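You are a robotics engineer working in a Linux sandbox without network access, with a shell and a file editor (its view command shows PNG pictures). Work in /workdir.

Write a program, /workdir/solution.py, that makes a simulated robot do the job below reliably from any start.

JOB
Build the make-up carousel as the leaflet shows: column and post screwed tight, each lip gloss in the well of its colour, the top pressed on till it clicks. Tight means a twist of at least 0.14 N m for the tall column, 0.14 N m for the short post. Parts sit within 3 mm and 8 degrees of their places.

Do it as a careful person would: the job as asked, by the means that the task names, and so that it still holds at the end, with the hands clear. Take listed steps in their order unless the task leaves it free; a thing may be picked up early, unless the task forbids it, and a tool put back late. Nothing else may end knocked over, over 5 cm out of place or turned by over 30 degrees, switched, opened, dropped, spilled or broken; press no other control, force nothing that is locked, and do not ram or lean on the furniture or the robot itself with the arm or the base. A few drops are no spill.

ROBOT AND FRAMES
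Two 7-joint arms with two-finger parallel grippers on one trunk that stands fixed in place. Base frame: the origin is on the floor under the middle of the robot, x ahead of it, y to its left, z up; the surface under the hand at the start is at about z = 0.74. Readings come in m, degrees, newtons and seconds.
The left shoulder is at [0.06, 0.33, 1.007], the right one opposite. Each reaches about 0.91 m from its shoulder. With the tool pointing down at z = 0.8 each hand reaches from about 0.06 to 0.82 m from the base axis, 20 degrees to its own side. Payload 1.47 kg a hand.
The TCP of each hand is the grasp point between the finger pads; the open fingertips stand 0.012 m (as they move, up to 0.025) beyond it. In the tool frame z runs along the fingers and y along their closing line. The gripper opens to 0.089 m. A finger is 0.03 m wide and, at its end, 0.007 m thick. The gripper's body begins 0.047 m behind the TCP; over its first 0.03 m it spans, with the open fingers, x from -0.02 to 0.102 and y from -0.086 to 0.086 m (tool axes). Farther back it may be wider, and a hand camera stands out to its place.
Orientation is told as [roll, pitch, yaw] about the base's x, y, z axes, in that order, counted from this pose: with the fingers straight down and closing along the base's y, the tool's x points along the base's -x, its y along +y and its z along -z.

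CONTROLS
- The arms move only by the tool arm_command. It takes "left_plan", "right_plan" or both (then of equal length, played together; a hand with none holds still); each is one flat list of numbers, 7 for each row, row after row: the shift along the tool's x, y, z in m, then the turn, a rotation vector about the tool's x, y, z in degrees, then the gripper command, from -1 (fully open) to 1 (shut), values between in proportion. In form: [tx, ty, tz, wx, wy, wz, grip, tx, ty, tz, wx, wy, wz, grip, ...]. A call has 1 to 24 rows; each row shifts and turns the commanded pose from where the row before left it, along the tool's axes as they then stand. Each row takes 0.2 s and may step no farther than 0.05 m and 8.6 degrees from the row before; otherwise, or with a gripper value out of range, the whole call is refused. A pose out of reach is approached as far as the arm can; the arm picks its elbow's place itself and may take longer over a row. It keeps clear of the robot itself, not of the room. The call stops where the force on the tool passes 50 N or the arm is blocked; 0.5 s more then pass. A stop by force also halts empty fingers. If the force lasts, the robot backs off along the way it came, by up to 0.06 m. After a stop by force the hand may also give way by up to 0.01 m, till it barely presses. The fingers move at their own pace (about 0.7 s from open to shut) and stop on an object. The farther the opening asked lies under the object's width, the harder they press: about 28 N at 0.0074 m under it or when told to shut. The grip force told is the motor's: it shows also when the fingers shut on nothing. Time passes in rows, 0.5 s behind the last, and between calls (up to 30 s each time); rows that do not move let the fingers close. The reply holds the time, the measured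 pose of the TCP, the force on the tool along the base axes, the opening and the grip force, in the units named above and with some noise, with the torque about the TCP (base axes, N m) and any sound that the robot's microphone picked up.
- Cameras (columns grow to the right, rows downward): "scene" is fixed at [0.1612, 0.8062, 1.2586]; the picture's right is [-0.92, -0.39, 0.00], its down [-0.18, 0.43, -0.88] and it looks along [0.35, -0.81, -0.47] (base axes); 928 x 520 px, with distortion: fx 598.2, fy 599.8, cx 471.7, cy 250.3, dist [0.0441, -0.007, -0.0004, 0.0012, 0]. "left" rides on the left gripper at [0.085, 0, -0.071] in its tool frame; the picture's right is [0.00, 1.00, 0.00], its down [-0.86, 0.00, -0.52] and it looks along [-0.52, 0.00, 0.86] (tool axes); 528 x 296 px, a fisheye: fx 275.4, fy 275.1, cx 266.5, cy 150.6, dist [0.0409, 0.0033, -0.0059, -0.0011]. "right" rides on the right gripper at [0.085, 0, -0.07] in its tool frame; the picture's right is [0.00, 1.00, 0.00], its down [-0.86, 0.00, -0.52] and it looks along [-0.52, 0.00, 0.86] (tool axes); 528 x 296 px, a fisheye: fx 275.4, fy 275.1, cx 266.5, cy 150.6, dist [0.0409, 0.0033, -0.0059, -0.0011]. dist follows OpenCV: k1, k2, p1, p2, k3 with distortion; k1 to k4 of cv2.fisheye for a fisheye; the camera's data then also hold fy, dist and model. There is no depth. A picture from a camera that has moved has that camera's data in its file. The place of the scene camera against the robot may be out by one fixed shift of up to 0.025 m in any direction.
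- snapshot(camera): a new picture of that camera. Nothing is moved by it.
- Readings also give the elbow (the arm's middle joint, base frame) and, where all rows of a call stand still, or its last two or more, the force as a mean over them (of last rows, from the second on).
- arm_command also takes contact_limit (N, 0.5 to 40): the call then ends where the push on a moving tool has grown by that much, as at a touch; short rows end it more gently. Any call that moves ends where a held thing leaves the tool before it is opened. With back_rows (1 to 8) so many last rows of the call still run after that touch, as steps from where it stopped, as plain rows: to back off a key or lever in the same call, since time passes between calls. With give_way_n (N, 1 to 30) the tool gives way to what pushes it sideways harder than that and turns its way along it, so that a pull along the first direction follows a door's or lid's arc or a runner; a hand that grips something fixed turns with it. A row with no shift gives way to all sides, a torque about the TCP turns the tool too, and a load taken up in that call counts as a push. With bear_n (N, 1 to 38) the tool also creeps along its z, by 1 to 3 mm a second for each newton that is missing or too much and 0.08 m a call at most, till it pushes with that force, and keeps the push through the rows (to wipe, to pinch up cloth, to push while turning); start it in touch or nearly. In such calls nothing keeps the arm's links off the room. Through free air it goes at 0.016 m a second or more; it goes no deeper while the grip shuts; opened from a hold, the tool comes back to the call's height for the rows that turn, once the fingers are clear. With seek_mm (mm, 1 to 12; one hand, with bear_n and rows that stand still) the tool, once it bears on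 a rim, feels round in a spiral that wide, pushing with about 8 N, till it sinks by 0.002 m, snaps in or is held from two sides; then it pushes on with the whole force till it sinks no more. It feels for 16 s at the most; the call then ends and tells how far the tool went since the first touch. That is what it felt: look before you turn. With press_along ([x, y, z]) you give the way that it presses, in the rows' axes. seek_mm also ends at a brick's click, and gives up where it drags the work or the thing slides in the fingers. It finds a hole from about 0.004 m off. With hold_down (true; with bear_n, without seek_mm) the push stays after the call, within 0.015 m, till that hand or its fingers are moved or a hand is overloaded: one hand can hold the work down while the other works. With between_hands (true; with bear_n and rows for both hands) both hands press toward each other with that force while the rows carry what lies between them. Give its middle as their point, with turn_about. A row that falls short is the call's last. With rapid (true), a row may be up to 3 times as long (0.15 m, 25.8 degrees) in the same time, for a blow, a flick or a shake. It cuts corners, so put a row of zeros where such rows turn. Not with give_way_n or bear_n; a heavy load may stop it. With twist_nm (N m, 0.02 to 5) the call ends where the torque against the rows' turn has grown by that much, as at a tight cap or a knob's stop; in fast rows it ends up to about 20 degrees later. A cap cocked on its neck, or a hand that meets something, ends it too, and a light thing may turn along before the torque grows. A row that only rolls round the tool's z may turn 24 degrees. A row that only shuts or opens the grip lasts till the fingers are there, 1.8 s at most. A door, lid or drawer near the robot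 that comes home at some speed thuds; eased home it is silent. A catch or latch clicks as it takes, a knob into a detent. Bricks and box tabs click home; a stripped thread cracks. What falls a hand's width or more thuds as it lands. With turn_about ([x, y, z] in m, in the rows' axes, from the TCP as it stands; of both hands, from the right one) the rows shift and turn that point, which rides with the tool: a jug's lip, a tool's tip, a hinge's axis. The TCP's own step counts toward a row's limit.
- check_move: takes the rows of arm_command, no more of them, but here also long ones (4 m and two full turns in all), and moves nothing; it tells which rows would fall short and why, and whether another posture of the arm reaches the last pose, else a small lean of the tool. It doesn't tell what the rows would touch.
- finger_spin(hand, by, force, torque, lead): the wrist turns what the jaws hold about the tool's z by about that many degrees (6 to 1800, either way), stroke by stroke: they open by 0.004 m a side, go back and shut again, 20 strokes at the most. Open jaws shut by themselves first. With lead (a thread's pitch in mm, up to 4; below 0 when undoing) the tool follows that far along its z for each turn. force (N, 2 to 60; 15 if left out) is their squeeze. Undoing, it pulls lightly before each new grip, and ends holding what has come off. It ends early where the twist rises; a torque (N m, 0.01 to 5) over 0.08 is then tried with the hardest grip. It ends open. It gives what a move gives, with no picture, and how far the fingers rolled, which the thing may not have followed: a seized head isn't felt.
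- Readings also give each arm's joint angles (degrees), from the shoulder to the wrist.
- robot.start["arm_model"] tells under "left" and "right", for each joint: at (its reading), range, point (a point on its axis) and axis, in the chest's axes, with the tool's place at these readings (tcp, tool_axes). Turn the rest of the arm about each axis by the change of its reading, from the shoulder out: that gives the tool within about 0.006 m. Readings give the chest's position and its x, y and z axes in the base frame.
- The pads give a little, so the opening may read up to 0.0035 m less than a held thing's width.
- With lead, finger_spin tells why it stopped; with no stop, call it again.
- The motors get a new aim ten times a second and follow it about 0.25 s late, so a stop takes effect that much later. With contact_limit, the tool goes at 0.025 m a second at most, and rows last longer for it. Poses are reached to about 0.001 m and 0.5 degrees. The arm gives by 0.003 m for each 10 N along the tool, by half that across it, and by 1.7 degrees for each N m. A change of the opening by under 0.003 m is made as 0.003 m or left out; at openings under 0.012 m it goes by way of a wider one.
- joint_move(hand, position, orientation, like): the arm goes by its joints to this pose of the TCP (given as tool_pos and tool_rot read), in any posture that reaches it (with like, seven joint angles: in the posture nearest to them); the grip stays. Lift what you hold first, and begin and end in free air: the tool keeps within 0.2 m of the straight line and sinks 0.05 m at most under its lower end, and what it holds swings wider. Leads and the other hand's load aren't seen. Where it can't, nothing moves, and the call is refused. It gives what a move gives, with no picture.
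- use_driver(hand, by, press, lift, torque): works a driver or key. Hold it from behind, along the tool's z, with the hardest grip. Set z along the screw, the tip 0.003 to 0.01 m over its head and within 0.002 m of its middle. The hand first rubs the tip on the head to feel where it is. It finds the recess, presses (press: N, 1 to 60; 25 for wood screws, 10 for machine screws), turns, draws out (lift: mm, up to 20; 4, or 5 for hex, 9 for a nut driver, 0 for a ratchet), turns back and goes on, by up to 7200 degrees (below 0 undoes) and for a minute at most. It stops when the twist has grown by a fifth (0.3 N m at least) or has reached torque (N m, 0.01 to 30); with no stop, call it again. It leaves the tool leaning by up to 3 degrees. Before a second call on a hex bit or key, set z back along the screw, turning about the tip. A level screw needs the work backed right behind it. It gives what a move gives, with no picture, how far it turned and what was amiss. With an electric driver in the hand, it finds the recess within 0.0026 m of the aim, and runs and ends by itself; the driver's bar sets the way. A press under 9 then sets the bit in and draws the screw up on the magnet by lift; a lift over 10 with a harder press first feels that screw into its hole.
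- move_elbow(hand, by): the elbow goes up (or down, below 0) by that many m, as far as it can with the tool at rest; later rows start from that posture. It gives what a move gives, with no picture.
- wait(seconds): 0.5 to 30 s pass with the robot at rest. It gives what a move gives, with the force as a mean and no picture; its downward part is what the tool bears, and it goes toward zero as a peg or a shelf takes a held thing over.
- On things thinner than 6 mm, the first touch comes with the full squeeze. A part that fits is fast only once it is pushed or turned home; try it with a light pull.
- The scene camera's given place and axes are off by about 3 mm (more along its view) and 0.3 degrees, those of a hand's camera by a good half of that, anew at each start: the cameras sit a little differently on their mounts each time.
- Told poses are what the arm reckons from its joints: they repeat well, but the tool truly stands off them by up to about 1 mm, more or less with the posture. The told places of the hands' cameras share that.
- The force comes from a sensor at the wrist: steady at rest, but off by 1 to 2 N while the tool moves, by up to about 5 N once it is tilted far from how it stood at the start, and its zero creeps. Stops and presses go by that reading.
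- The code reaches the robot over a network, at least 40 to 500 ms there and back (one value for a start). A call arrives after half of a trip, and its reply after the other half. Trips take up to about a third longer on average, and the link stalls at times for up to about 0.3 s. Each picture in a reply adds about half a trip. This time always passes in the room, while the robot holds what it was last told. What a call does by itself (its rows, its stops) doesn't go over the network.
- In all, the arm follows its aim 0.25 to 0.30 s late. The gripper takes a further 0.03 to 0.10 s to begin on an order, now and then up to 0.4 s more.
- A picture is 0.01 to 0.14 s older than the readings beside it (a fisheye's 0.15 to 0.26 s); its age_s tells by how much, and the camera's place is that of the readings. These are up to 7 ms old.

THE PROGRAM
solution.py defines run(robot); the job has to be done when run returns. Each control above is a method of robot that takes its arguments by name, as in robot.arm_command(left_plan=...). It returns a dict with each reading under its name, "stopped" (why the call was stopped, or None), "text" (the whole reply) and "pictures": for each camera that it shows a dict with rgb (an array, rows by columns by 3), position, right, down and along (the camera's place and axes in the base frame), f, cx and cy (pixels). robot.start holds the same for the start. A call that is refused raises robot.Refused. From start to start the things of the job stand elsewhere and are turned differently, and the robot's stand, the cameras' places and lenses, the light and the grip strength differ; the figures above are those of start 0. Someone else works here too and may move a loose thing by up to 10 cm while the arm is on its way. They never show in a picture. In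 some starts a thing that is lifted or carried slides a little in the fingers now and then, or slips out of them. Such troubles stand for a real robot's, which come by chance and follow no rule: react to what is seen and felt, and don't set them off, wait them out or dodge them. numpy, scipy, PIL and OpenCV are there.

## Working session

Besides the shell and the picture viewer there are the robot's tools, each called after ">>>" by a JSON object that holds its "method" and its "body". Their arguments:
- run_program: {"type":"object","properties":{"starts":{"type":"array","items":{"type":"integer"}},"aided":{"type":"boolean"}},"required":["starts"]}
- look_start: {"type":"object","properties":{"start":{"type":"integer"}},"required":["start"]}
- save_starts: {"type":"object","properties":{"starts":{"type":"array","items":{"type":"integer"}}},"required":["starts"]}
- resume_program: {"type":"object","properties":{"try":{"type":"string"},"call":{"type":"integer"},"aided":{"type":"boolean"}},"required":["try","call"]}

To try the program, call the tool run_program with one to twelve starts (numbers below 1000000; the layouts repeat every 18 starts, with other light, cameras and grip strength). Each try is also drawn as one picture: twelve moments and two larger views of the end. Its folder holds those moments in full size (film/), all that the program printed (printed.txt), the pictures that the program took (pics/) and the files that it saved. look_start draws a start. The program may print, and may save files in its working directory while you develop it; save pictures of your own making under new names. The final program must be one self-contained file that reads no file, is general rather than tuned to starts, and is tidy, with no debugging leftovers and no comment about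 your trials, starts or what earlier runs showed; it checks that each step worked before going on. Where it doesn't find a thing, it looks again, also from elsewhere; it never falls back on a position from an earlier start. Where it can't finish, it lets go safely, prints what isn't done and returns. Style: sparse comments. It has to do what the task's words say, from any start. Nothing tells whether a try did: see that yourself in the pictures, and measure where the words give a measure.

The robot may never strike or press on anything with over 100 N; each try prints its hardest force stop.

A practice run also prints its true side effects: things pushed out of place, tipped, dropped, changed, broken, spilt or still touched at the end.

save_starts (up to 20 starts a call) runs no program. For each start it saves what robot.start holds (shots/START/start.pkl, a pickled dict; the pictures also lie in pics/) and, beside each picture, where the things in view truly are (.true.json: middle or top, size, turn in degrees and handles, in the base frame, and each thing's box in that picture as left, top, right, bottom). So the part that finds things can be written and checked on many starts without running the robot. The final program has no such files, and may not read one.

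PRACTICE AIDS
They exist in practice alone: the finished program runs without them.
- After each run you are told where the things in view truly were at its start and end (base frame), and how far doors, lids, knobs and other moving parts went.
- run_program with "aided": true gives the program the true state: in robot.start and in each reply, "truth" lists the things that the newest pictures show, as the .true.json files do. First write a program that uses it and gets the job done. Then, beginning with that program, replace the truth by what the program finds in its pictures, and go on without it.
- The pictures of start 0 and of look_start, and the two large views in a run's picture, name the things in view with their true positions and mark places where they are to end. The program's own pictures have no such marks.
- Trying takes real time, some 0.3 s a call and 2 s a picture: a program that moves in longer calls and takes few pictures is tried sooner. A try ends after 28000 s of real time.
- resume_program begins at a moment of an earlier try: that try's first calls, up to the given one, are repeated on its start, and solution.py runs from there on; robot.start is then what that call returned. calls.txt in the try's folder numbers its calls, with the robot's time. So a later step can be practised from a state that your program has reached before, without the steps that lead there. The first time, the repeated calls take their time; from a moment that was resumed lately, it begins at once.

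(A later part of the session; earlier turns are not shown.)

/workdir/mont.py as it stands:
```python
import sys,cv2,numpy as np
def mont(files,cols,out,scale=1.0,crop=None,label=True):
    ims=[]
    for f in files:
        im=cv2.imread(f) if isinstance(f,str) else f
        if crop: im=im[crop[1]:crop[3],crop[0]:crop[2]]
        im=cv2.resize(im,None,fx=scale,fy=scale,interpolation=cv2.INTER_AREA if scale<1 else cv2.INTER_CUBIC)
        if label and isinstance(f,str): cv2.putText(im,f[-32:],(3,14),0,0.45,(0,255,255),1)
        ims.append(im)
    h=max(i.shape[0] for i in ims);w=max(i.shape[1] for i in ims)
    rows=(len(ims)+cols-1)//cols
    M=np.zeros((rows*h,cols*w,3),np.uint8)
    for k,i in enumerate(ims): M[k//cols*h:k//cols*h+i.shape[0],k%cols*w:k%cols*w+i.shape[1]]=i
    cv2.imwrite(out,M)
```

View /workdir/v/a.png

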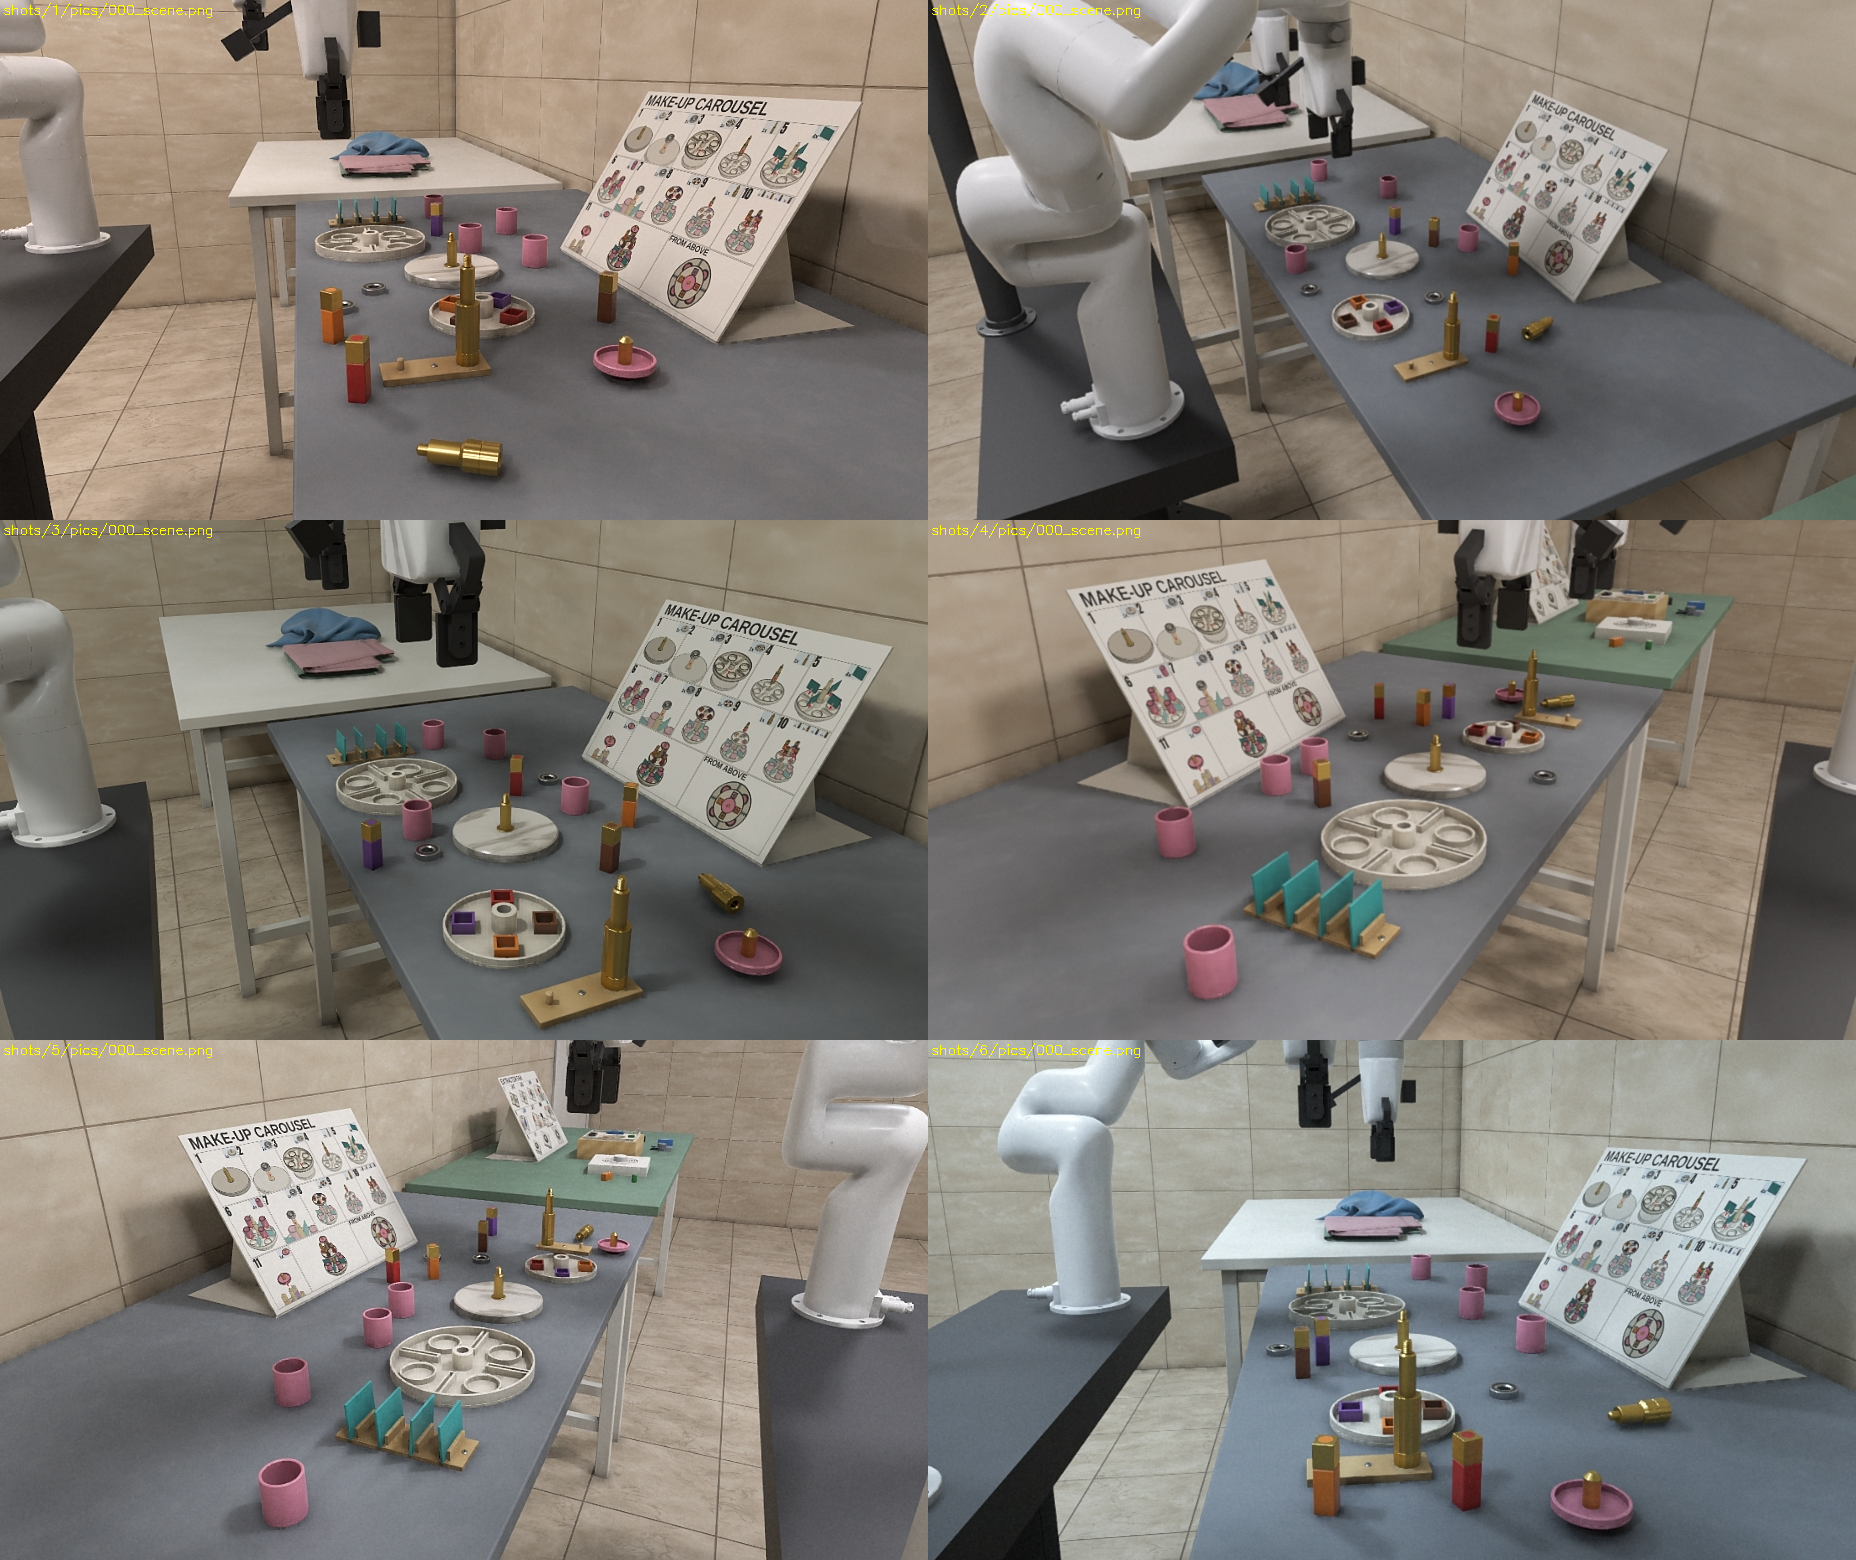

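View /workdir/v/b.png

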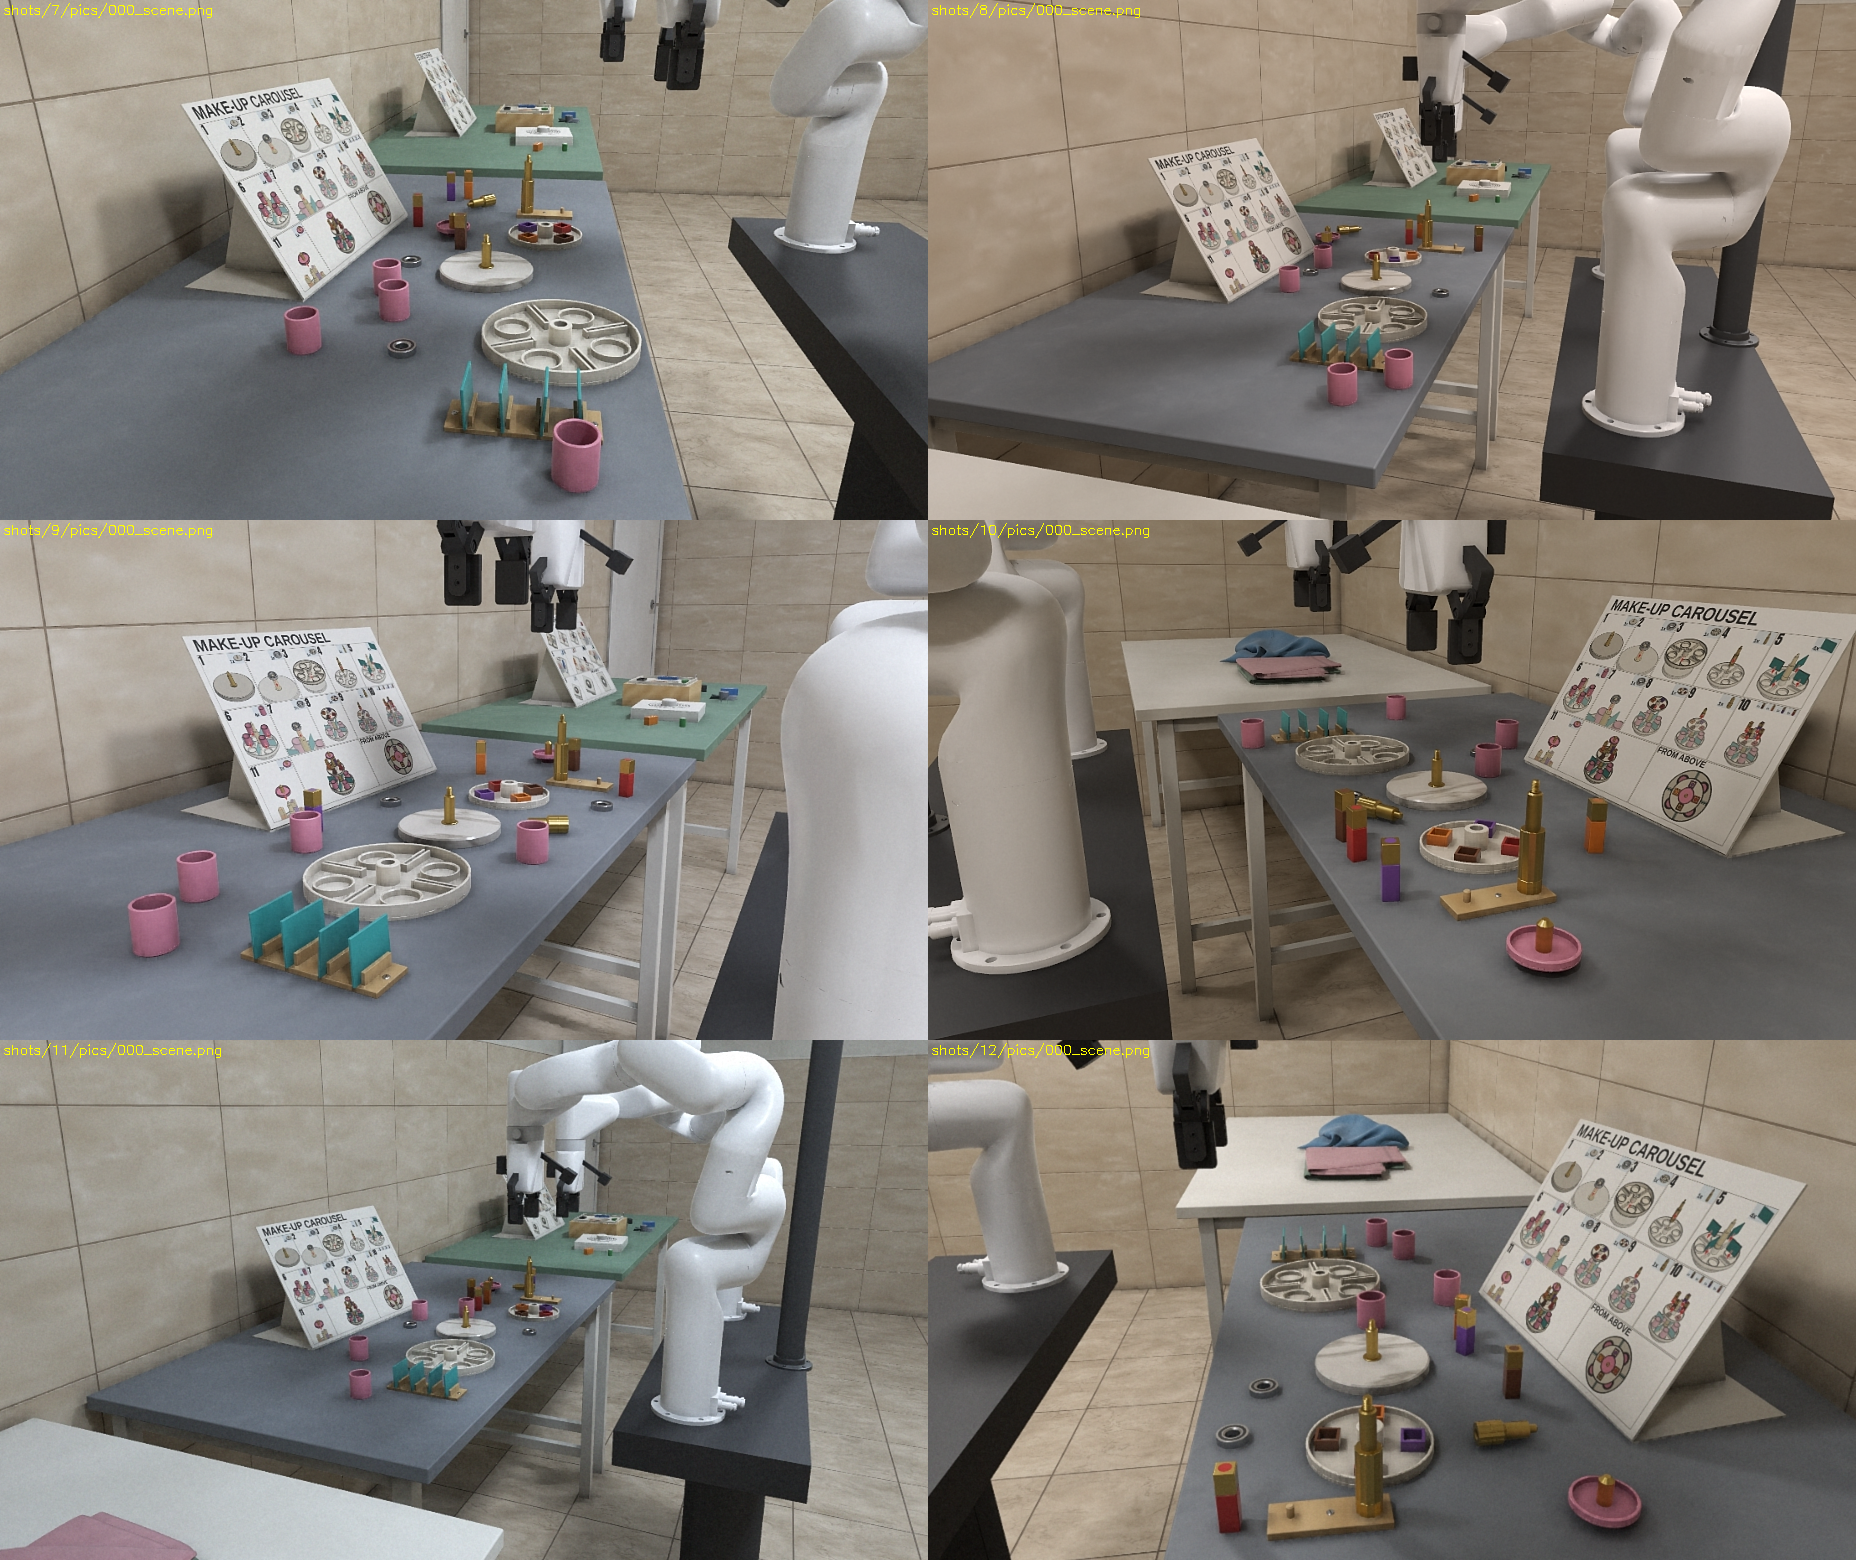

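```bash
cd /workdir; python3 -c "
import json,pickle
for i in range(18):
    S={}
    for c in ['scene','left','right']:
        for t in json.load(open(f'shots/{i}/pics/000_{c}.true.json'))['things']:
            S[(t['name'],tuple(t.get('centre',[])))]=t
    d=pickle.load(open(f'shots/{i}/start.pkl','rb'))
    print(i,d['left_tool_pos'],d['right_tool_pos'],d['chest position'],d['pictures']['scene']['position'])
    print('   ','; '.join(f'{k[0][:9]} {k[1][0]:.2f},{k[1][1]:.2f} y{t[\"yaw\"]:.0f}' for k,t in sorted(S.items())))
    if i in(0,1): print({k[0]:(t['size'],t['foot_top_z'],[x for x in t if x not in('name','centre','size','yaw','tilt','foot_top_z','box')]) for k,t in S.items()})
"
```

```text
0 [0.445, 0.127, 1.0526] [0.4275, -0.2821, 1.0085] [-0.0001, 0.0, 1.007] [0.1612 0.8062 1.2586]
    bearing r 0.52,-0.08 y84; bearing r 0.73,0.04 y96; brush pot 0.46,0.43 y-126; brush pot 0.58,0.33 y-92; brush pot 0.64,0.05 y-124; brush pot 0.70,0.21 y48; carousel  0.65,-0.10 y70; divider 0.43,0.28 y-90; divider 0.46,0.28 y-90; divider 0.50,0.28 y-90; divider 0.54,0.28 y-90; large dec 0.48,0.12 y-80; lip gloss 0.43,-0.13 y28; lip gloss 0.54,-0.56 y-88; lip gloss 0.57,-0.48 y-118; lip gloss 0.83,-0.45 y4
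{'carousel foot': ([0.144, 0.144, 0.066], [0.74, 0.806], []), 'bearing ring': ([0.034, 0.034, 0.009], [0.74, 0.749], []), 'divider': ([0.055, 0.003, 0.044], [0.746, 0.79], []), 'brush pot': ([0.04, 0.04, 0.046], [0.74, 0.786], []), 'lip gloss': ([0.018, 0.018, 0.062], [0.74, 0.802], []), 'large deck': ([0.19, 0.19, 0.028], [0.74, 0.768], [])}
1 [0.4044, 0.2252, 1.0809] [0.4982, -0.1698, 0.9823] [0.0002, 0.0001, 1.0072] [ 0.4686 -0.9466  1.0537]
    bearing r 0.50,-0.12 y48; bearing r 0.55,-0.05 y147; brush pot 0.72,0.40 y85; brush pot 0.73,0.12 y-73; brush pot 0.81,0.02 y-42; brush pot 0.83,0.23 y-117; carousel  0.67,0.00 y-92; divider 0.53,0.38 y-90; divider 0.56,0.38 y-90; divider 0.60,0.38 y-90; divider 0.64,0.38 y-90; large dec 0.57,0.19 y-1; lip gloss 0.48,-0.22 y44; lip gloss 0.50,-0.36 y67; lip gloss 0.70,0.24 y-35; lip gloss 0.82,-0.23 y43
{'carousel foot': ([0.144, 0.144, 0.066], [0.74, 0.806], []), 'bearing ring': ([0.034, 0.034, 0.009], [0.74, 0.749], []), 'divider': ([0.055, 0.003, 0.044], [0.746, 0.79], []), 'brush pot': ([0.04, 0.04, 0.046], [0.74, 0.786], []), 'lip gloss': ([0.018, 0.018, 0.062], [0.74, 0.802], []), 'large deck': ([0.19, 0.19, 0.028], [0.74, 0.768], [])}
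2 [0.4361, 0.1568, 1.0326] [0.4066, -0.2214, 1.0554] [0.0001, -0.0, 1.0072] [ 0.0437 -1.2038  1.4186]
    bearing r 0.39,-0.13 y19; bearing r 0.58,-0.25 y134; brush pot 0.40,-0.04 y23; brush pot 0.60,0.39 y6; brush pot 0.71,0.21 y-178; brush pot 0.74,-0.10 y73; carousel  0.56,-0.08 y-88; divider 0.43,0.28 y-90; divider 0.46,0.28 y-90; divider 0.50,0.28 y-90; divider 0.54,0.28 y-90; large dec 0.48,0.12 y-80; lip gloss 0.59,-0.43 y133; lip gloss 0.64,0.02 y16; lip gloss 0.68,-0.06 y43; lip gloss 0.76,-0.23 y-118
3 [0.4216, 0.1916, 1.0844] [0.4199, -0.1943, 1.0759] [0.0, 0.0, 1.007] [ 0.2062 -0.7305  1.2033]
    bearing r 0.49,0.05 y176; bearing r 0.76,0.20 y-70; brush pot 0.50,0.11 y96; brush pot 0.65,0.43 y160; brush pot 0.73,0.34 y-144; brush pot 0.74,0.09 y137; carousel  0.61,0.05 y-90; divider 0.48,0.43 y-90; divider 0.51,0.43 y-90; divider 0.55,0.43 y-90; divider 0.59,0.43 y-90; large dec 0.53,0.27 y-79; lip gloss 0.42,0.05 y25; lip gloss 0.69,-0.08 y26; lip gloss 0.69,0.18 y144; lip gloss 0.79,0.01 y134
4 [0.4346, 0.159, 1.0067] [0.4284, -0.1753, 1.0057] [-0.0001, 0.0001, 1.007] [0.1713 0.8126 1.1496]
    bearing r 0.45,-0.12 y-25; bearing r 0.78,-0.14 y-67; brush pot 0.56,0.45 y85; brush pot 0.76,0.29 y-46; brush pot 0.76,0.01 y-24; brush pot 0.76,0.10 y149; carousel  0.59,-0.05 y-78; divider 0.48,0.33 y-90; divider 0.51,0.33 y-90; divider 0.55,0.33 y-90; divider 0.59,0.33 y-90; large dec 0.53,0.16 y-93; lip gloss 0.68,0.11 y147; lip gloss 0.69,-0.31 y93; lip gloss 0.71,-0.25 y-10; lip gloss 0.80,-0.25 y30
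5 [0.3878, 0.0559, 1.0911] [0.5064, -0.4281, 1.0596] [-0.0001, -0.0, 1.0071] [0.2422 0.7415 1.1699]
    bearing r 0.66,-0.35 y131; bearing r 0.75,-0.32 y146; brush pot 0.58,0.37 y-1; brush pot 0.68,0.03 y42; brush pot 0.69,-0.07 y156; brush pot 0.70,0.20 y66; carousel  0.56,-0.16 y-93; divider 0.48,0.23 y-90; divider 0.51,0.23 y-90; divider 0.55,0.23 y-90; divider 0.59,0.23 y-90; large dec 0.54,0.06 y-89; lip gloss 0.68,-0.41 y100; lip gloss 0.70,-0.52 y-104; lip gloss 0.71,-0.23 y42; lip gloss 0.77,-0.19 y76
6 [0.5581, 0.3166, 0.9965] [0.4413, -0.1396, 1.0535] [0.0002, 0.0002, 1.007] [ 0.4184 -0.926   1.0582]
    bearing r 0.39,0.03 y54; bearing r 0.65,-0.15 y-24; brush pot 0.65,0.48 y-12; brush pot 0.69,0.18 y-42; brush pot 0.73,0.01 y162; brush pot 0.74,0.37 y-126; carousel  0.55,-0.01 y-90; divider 0.43,0.38 y-90; divider 0.46,0.38 y-90; divider 0.50,0.38 y-90; divider 0.54,0.38 y-90; large dec 0.49,0.22 y93; lip gloss 0.42,-0.07 y93; lip gloss 0.44,-0.38 y-107; lip gloss 0.44,-0.02 y97; lip gloss 0.56,-0.39 y20
7 [0.3858, 0.0664, 1.0543] [0.4294, -0.3174, 1.0586] [0.0003, 0.0, 1.0068] [0.4945 0.8166 1.1232]
    bearing r 0.68,0.16 y-128; bearing r 0.74,-0.13 y102; brush pot 0.48,0.35 y-124; brush pot 0.71,0.06 y109; brush pot 0.74,-0.01 y-59; brush pot 0.80,0.16 y156; carousel  0.61,-0.10 y-90; divider 0.48,0.28 y-90; divider 0.51,0.28 y-90; divider 0.55,0.28 y-90; divider 0.59,0.28 y-90; large dec 0.50,0.11 y-154; lip gloss 0.67,-0.21 y-93; lip gloss 0.70,-0.54 y97; lip gloss 0.73,-0.52 y-173; lip gloss 0.77,-0.33 y98
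8 [0.3721, 0.1212, 1.0715] [0.4477, -0.2858, 0.9926] [-0.0, -0.0, 1.0069] [0.1382 1.2279 1.1851]
    bearing r 0.41,-0.08 y84; bearing r 0.70,-0.14 y-86; brush pot 0.37,0.33 y24; brush pot 0.43,0.40 y105; brush pot 0.70,-0.20 y-124; brush pot 0.70,-0.02 y-126; carousel  0.55,-0.10 y-77; divider 0.43,0.28 y-90; divider 0.46,0.28 y-90; divider 0.50,0.28 y-90; divider 0.54,0.28 y-90; large dec 0.48,0.11 y-83; lip gloss 0.39,-0.45 y-65; lip gloss 0.56,-0.54 y160; lip gloss 0.57,-0.47 y111; lip gloss 0.72,-0.27 y164
9 [0.3763, 0.1063, 1.066] [0.475, -0.3171, 1.0252] [0.0002, -0.0001, 1.007] [0.1115 0.69   1.0734]
    bearing r 0.40,-0.36 y-105; bearing r 0.71,-0.23 y-127; brush pot 0.41,-0.10 y103; brush pot 0.64,0.27 y-136; brush pot 0.69,-0.00 y-20; brush pot 0.70,0.17 y120; carousel  0.56,-0.15 y-90; divider 0.43,0.23 y-90; divider 0.46,0.23 y-90; divider 0.50,0.23 y-90; divider 0.54,0.23 y-90; large dec 0.53,0.05 y-88; lip gloss 0.39,-0.45 y-105; lip gloss 0.53,-0.58 y-100; lip gloss 0.67,-0.48 y-67; lip gloss 0.73,-0.06 y88
10 [0.4447, 0.1287, 0.998] [0.4439, -0.3568, 0.989] [-0.0, 0.0, 1.007] [ 0.1476 -0.9811  1.0816]
    bearing r 0.44,-0.08 y-146; bearing r 0.71,0.06 y-89; brush pot 0.36,0.26 y-77; brush pot 0.68,-0.04 y172; brush pot 0.68,0.38 y-167; brush pot 0.79,0.10 y-23; carousel  0.56,-0.10 y-90; divider 0.43,0.28 y-90; divider 0.46,0.28 y-90; divider 0.50,0.28 y-90; divider 0.54,0.28 y-90; large dec 0.50,0.12 y-87; lip gloss 0.38,-0.27 y-84; lip gloss 0.38,-0.38 y-17; lip gloss 0.39,-0.21 y13; lip gloss 0.65,-0.35 y160
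11 [0.4242, 0.1854, 1.0518] [0.4438, -0.2155, 1.0077] [0.0002, 0.0, 1.007] [-0.0526  1.5585  1.2806]
    bearing r 0.46,0.02 y139; bearing r 0.75,0.08 y134; brush pot 0.63,0.50 y-29; brush pot 0.66,-0.06 y-101; brush pot 0.75,0.33 y-36; brush pot 0.76,0.01 y-135; carousel  0.61,0.07 y-91; divider 0.48,0.43 y-90; divider 0.51,0.43 y-90; divider 0.55,0.43 y-90; divider 0.59,0.43 y-90; large dec 0.56,0.26 y-90; lip gloss 0.60,-0.40 y23; lip gloss 0.66,-0.12 y125; lip gloss 0.66,-0.19 y-175; lip gloss 0.71,-0.20 y144
12 [0.3754, 0.113, 1.0765] [0.4322, -0.1661, 1.0476] [-0.0001, 0.0001, 1.007] [ 0.5157 -0.8403  1.1787]
    bearing r 0.43,-0.19 y-116; bearing r 0.46,-0.09 y-134; brush pot 0.60,0.08 y-174; brush pot 0.65,0.44 y173; brush pot 0.69,0.36 y-7; brush pot 0.73,0.14 y-5; carousel  0.59,-0.05 y90; divider 0.48,0.38 y-90; divider 0.51,0.38 y-90; divider 0.55,0.38 y-90; divider 0.59,0.38 y-90; large dec 0.54,0.22 y-82; lip gloss 0.44,-0.32 y88; lip gloss 0.72,-0.02 y127; lip gloss 0.72,0.02 y-25; lip gloss 0.75,-0.14 y176
13 [0.4566, 0.0766, 1.0045] [0.5458, -0.3216, 0.9986] [-0.0001, -0.0001, 1.0068] [0.1783 0.7015 1.0511]
    bearing r 0.34,-0.09 y-53; bearing r 0.40,-0.08 y176; brush pot 0.64,-0.25 y-117; brush pot 0.64,0.22 y104; brush pot 0.70,0.10 y-43; brush pot 0.79,0.09 y86; carousel  0.51,-0.10 y-90; divider 0.38,0.28 y-90; divider 0.41,0.28 y-90; divider 0.45,0.28 y-90; divider 0.48,0.28 y-90; large dec 0.46,0.11 y-89; lip gloss 0.41,-0.13 y-75; lip gloss 0.42,-0.50 y164; lip gloss 0.61,0.06 y-51; lip gloss 0.67,-0.40 y-84
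14 [0.4324, 0.1653, 1.0062] [0.4138, -0.2068, 1.0165] [0.0, -0.0, 1.0071] [ 0.0214 -0.7808  1.2205]
    bearing r 0.40,-0.23 y107; bearing r 0.63,0.08 y-81; brush pot 0.64,0.18 y-102; brush pot 0.64,0.30 y55; brush pot 0.69,-0.10 y77; brush pot 0.78,0.10 y-52; carousel  0.54,-0.14 y-87; divider 0.43,0.23 y-90; divider 0.46,0.23 y-90; divider 0.50,0.23 y-90; divider 0.54,0.23 y-90; large dec 0.48,0.08 y-84; lip gloss 0.40,-0.44 y52; lip gloss 0.42,-0.50 y-90; lip gloss 0.66,-0.56 y164; lip gloss 0.66,-0.03 y141
15 [0.4811, 0.1071, 1.0363] [0.3669, -0.2825, 1.0792] [-0.0001, -0.0, 1.007] [0.0725 0.6565 1.1893]
    bearing r 0.56,-0.12 y-136; bearing r 0.63,-0.33 y-43; brush pot 0.46,0.20 y48; brush pot 0.70,0.15 y40; brush pot 0.73,0.31 y159; brush pot 0.75,-0.01 y-117; carousel  0.69,-0.17 y175; divider 0.48,0.28 y-90; divider 0.51,0.28 y-90; divider 0.55,0.28 y-90; divider 0.59,0.28 y-90; large dec 0.54,0.05 y-96; lip gloss 0.45,-0.29 y51; lip gloss 0.49,-0.20 y176; lip gloss 0.56,-0.32 y-114; lip gloss 0.77,-0.34 y179
16 [0.4522, 0.099, 1.0428] [0.3851, -0.2572, 1.0889] [0.0001, 0.0002, 1.0069] [ 0.1433 -1.3516  1.2307]
    bearing r 0.45,-0.15 y118; bearing r 0.71,-0.16 y145; brush pot 0.69,0.26 y-64; brush pot 0.71,0.18 y128; brush pot 0.73,-0.23 y-138; brush pot 0.79,0.30 y61; carousel  0.58,-0.13 y0; divider 0.48,0.28 y-90; divider 0.51,0.28 y-90; divider 0.55,0.28 y-90; divider 0.59,0.28 y-90; large dec 0.54,0.12 y-84; lip gloss 0.42,-0.37 y-57; lip gloss 0.50,-0.54 y-54; lip gloss 0.56,-0.01 y-62; lip gloss 0.70,-0.35 y-13
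17 [0.4476, 0.1177, 1.0345] [0.4578, -0.2031, 0.9979] [0.0, -0.0, 1.0068] [-0.022  -0.8403  1.1957]
    bearing r 0.37,-0.06 y0; bearing r 0.66,-0.05 y-10; brush pot 0.43,0.37 y-129; brush pot 0.56,0.27 y170; brush pot 0.66,0.03 y58; brush pot 0.69,0.12 y93; carousel  0.51,-0.10 y-90; divider 0.38,0.28 y-90; divider 0.41,0.28 y-90; divider 0.45,0.28 y-90; divider 0.49,0.28 y-90; large dec 0.48,0.09 y-92; lip gloss 0.36,-0.43 y19; lip gloss 0.64,-0.24 y112; lip gloss 0.65,-0.43 y-3; lip gloss 0.70,-0.14 y107
```

```bash
cd /workdir; mkdir -p src; cat > src/base0.py <<'E'
import time, pickle
import numpy as np, cv2
from scipy.spatial.transform import Rotation as Rot
R0=np.diag([-1.,1,-1])
def rpy(r,p,y): return Rot.from_euler('xyz',[r,p,y],degrees=True).as_matrix()@R0
class Arm:
    def __init__(s,robot,name):
        s.r=robot;s.n=name;s.g=-1.0;s.take(robot.start)
    def take(s,o):
        s.o=o;s.p=np.array(o[s.n+'_tool_pos']);s.R=rpy(*o[s.n+'_tool_rot'])
    def rows(s,p,R,step=.045,ang=8.):
        rv=Rot.from_matrix(s.R.T@R).as_rotvec(degrees=True)
        n=max(1,int(np.ceil(max(np.linalg.norm(p-s.p)/step,np.linalg.norm(rv)/ang))))
        out=[];Rc=s.R
        for i in range(n):
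            out.append(list(Rc.T@(p-s.p)/n)+list(rv/n)+[s.g]);Rc=Rc@Rot.from_rotvec(rv/n,degrees=True).as_matrix()
        return out
    def go(s,p,R=None,step=.045,**k):
        R=s.R if R is None else R
        rows=s.rows(np.array(p,float),R,step)
        for i in range(0,len(rows),24):
            t=time.time()
            o=s.r.arm_command(**{s.n+'_plan':[float(x) for r in rows[i:i+24] for x in r]},**k)
            print('call',round(time.time()-t,2),list(o.get('pictures',{})),o['stopped'],o['time'],o[s.n+'_tool_pos'],o[s.n+'_tool_rot'])
            s.take(o)
        return o
    def look(s,target,dist,R):
        al=R@np.array([-.52,0,.856]); c=np.array(target)-al*dist
        return s.go(c-R@np.array([.085,0,-.071]),R)
E
cat src/base0.py - > solution.py <<'E'
def run(robot):
    print(dir(robot))
    L=Arm(robot,'left');R=Arm(robot,'right')
    R.go([.35,-.4,1.05])
    o=L.go([.62,0.0,1.0],rpy(0,-20,0))
    print(o['text'])
    t=time.time();o=robot.snapshot(camera='left');print(time.time()-t,o['text'],o.keys())
    for y in (.04,-.06,-.16):
        for z in (.95,.87):
            L.go([.74+(z-.87)*.3,y,z],rpy(0,-22,0))
            robot.snapshot(camera='left')
    o=robot.check_move(left_plan=[0,0,-.1,0,0,0,-1]);print(o['text'],o.keys())
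E
```

```text
(no output)
```

>>> {"method": "run_program", "body": {"starts": [0], "aided": true}}

```text
start 0: the program ran to its end; ended at 21 s after 16 calls; force stops 0; side effects: none; picture: runs/002_start0/film.png
truly, at the start (base frame, m): carousel foot middle [0.654, -0.098, 0.773], turned 70.0 degrees; bearing ring middle [0.729, 0.044, 0.744], turned 96.0 degrees; bearing ring middle [0.515, -0.083, 0.744], turned 84.0 degrees; divider middle [0.428, 0.28, 0.768], turned -90.0 degrees; brush pot middle [0.696, 0.21, 0.763], turned 48.0 degrees; divider middle [0.461, 0.28, 0.768], turned -90.0 degrees; brush pot middle [0.637, 0.05, 0.763], turned -124.0 degrees; divider middle [0.5, 0.28, 0.768], turned -90.0 degrees; brush pot middle [0.58, 0.331, 0.763], turned -92.0 degrees; divider middle [0.536, 0.28, 0.768], turned -90.0 degrees; brush pot middle [0.455, 0.426, 0.763], turned -126.0 degrees; lip gloss middle [0.574, -0.476, 0.771], turned -118.0 degrees; lip gloss middle [0.538, -0.555, 0.771], turned -88.0 degrees; lip gloss middle [0.827, -0.445, 0.771], turned 4.0 degrees; lip gloss middle [0.43, -0.131, 0.771], turned 28.0 degrees; large deck middle [0.48, 0.12, 0.754], turned -80.0 degrees
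truly, at the end (base frame, m): carousel foot middle [0.654, -0.098, 0.773], turned 70.0 degrees; bearing ring middle [0.729, 0.044, 0.744], turned 96.0 degrees; bearing ring middle [0.515, -0.083, 0.744], turned 84.0 degrees; divider middle [0.428, 0.28, 0.768], turned -90.0 degrees; brush pot middle [0.696, 0.21, 0.763], turned 48.0 degrees; divider middle [0.461, 0.28, 0.768], turned -90.0 degrees; brush pot middle [0.637, 0.05, 0.763], turned -124.0 degrees; divider middle [0.5, 0.28, 0.768], turned -90.0 degrees; brush pot middle [0.58, 0.331, 0.763], turned -92.0 degrees; divider middle [0.536, 0.28, 0.768], turned -90.0 degrees; brush pot middle [0.455, 0.426, 0.763], turned -126.0 degrees; lip gloss middle [0.574, -0.476, 0.771], turned -118.0 degrees; lip gloss middle [0.538, -0.555, 0.771], turned -88.0 degrees; lip gloss middle [0.827, -0.445, 0.771], turned 4.0 degrees; lip gloss middle [0.43, -0.131, 0.771], turned 28.0 degrees; large deck middle [0.48, 0.12, 0.754], turned -80.0 degrees
['Refused', '__class__', '__copy__', '__deepcopy__', '__delattr__', '__dict__', '__dir__', '__doc__', '__eq__', '__firstlineno__', '__format__', '__ge__', '__getattr__', '__getattribute__', '__getstate__', '__gt__', '__hash__', '__init__', '__init_subclass__', '__le__', '__lt__', '__module__', '__ne__', '__new__', '__reduce__', '__reduce_ex__', '__repr__', '__setattr__', '__sizeof__', '__static_attributes__', '__str__', '__subclasshook__', '__weakref__', '_answer', '_n', 'start']
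call 0.86 [] None 1.6 [0.3497, -0.3999, 1.0499] [0.1, -0.2, 0.0]
call 1.35 [] None 4.5 [0.6195, 0.0, 1.0009] [-0.2, -19.8, 0.2]
time: 4.5
left_tool_pos: [0.6195, 0.0, 1.0009]
left_tool_rot: [-0.2, -19.8, 0.2]
left_wrist_force: [0.3, 0.1, -0.6]
left_ft_torque: [-0.02, 0.01, -0.01]
left_opening: 0.0888
left_grip_force: 0.2
left_joint angles: [41.5, 22.1, -9.7, 88.5, -8.7, 53.2, -142.5]
left_elbow: [0.1842, 0.232, 1.2591]
right_tool_pos: [0.3497, -0.4002, 1.0499]
right_tool_rot: [0.1, 0.0, 0.0]
right_wrist_force: [-0.2, 0.0, 0.2]
right_ft_torque: [0.0, -0.03, 0.0]
right_opening: 0.0888
right_grip_force: 0.1
right_joint angles: [63.9, -64.2, -43.9, 131.1, -39.5, 101.6, -148.3]
right_elbow: [-0.016, -0.568, 1.1691]
left joints allow a turn about the tool's z of: [30.0, -350.0]
chest position: [-0.0001, 0.0, 1.007]
chest axes: [[1.0, 0.0, 0.0], [0.0, 1.0, 0.0], [0.0, 0.0, 1.0]]
0.920438289642334 taken dict_keys(['stopped', 'text', 'taken', 'truth', 'pictures'])
call 1.35 [] None 7.8 [0.7641, 0.0396, 0.9508] [0.2, -22.0, -0.2]
call 1.2 [] None 10.8 [0.7413, 0.0397, 0.8686] [0.2, -22.1, -0.1]
call 1.05 [] None 13.5 [0.7585, -0.037, 0.932] [-0.2, -22.1, 0.1]
call 0.93 [] None 15.9 [0.74, -0.0601, 0.8703] [-0.2, -22.1, 0.0]
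call 0.95 [] None 18.0 [0.7426, -0.0767, 0.8838] [-0.2, -22.1, 0.0]
call 1.12 [] None 20.0 [0.7415, -0.077, 0.8833] [-0.1, -22.0, 0.0]
every row is in reach dict_keys(['stopped', 'text', 'every row is in reach', 'truth', 'pictures'])
```

```bash
cd /workdir; ls -R runs | head -60; cat runs/002_start0/calls.txt | cut -c1-200
```

```text
runs:
002_start0

runs/002_start0:
calls.txt
film
film.png
pics
printed.txt
solution.py

runs/002_start0/film:
00_0s.png
01_0s.png
02_8s.png
03_8s.png
04_8s.png
05_13s.png
06_13s.png
07_19s.png
08_19s.png
09_19s.png
10_21s.png
11_21s.png

runs/002_start0/pics:
000_left.json
000_left.png
000_right.json
000_right.png
000_scene.json
000_scene.png
003_left.json
003_left.png
006_left.json
006_left.png
008_left.json
008_left.png
011_left.json
011_left.png
013_left.json
013_left.png
015_left.json
015_left.png
018_left.json
018_left.png
1 1.6 s arm_command
2 4.5 s arm_command
3 5.0 s snapshot
4 7.8 s arm_command
5 8.3 s snapshot
6 10.8 s arm_command
7 11.3 s snapshot
8 13.5 s arm_command
9 14.0 s snapshot
10 15.9 s arm_command
11 16.4 s snapshot
12 18.0 s arm_command
13 18.5 s snapshot
14 20.0 s arm_command
15 20.5 s snapshot
16 21.2 s check_move
```

View /workdir/runs/002_start0/film.png

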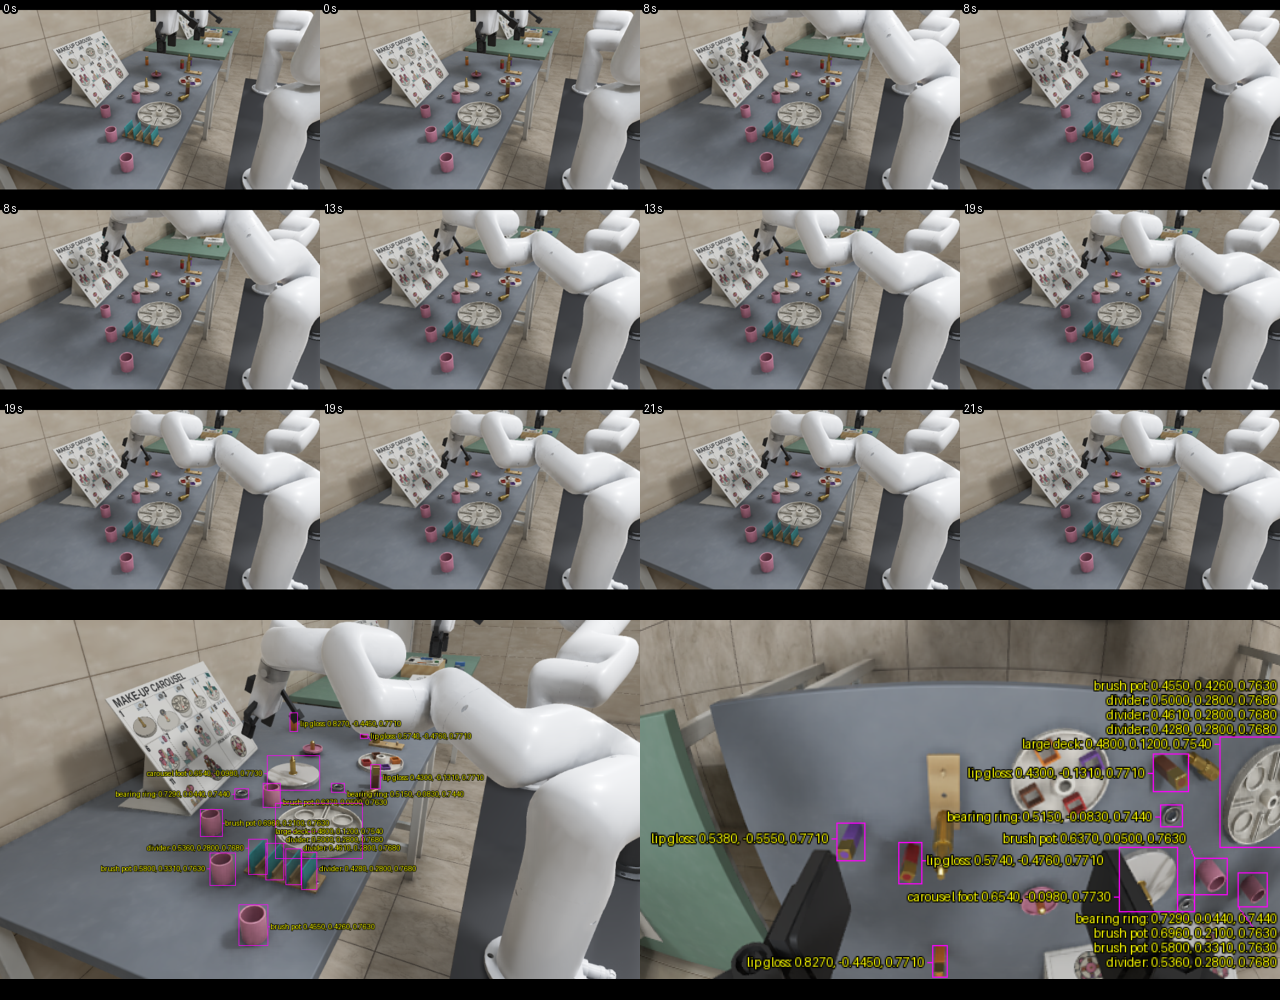

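```bash
cd /workdir; python3 -c "
from mont import *
import glob
fs=sorted(glob.glob('runs/002_start0/pics/0*_left.png'))[2:6]
mont([cv2.imread(f)[::-1,::-1] for f in fs],2,'v/a.png',1.8)
"
```

```text
(no output)
```

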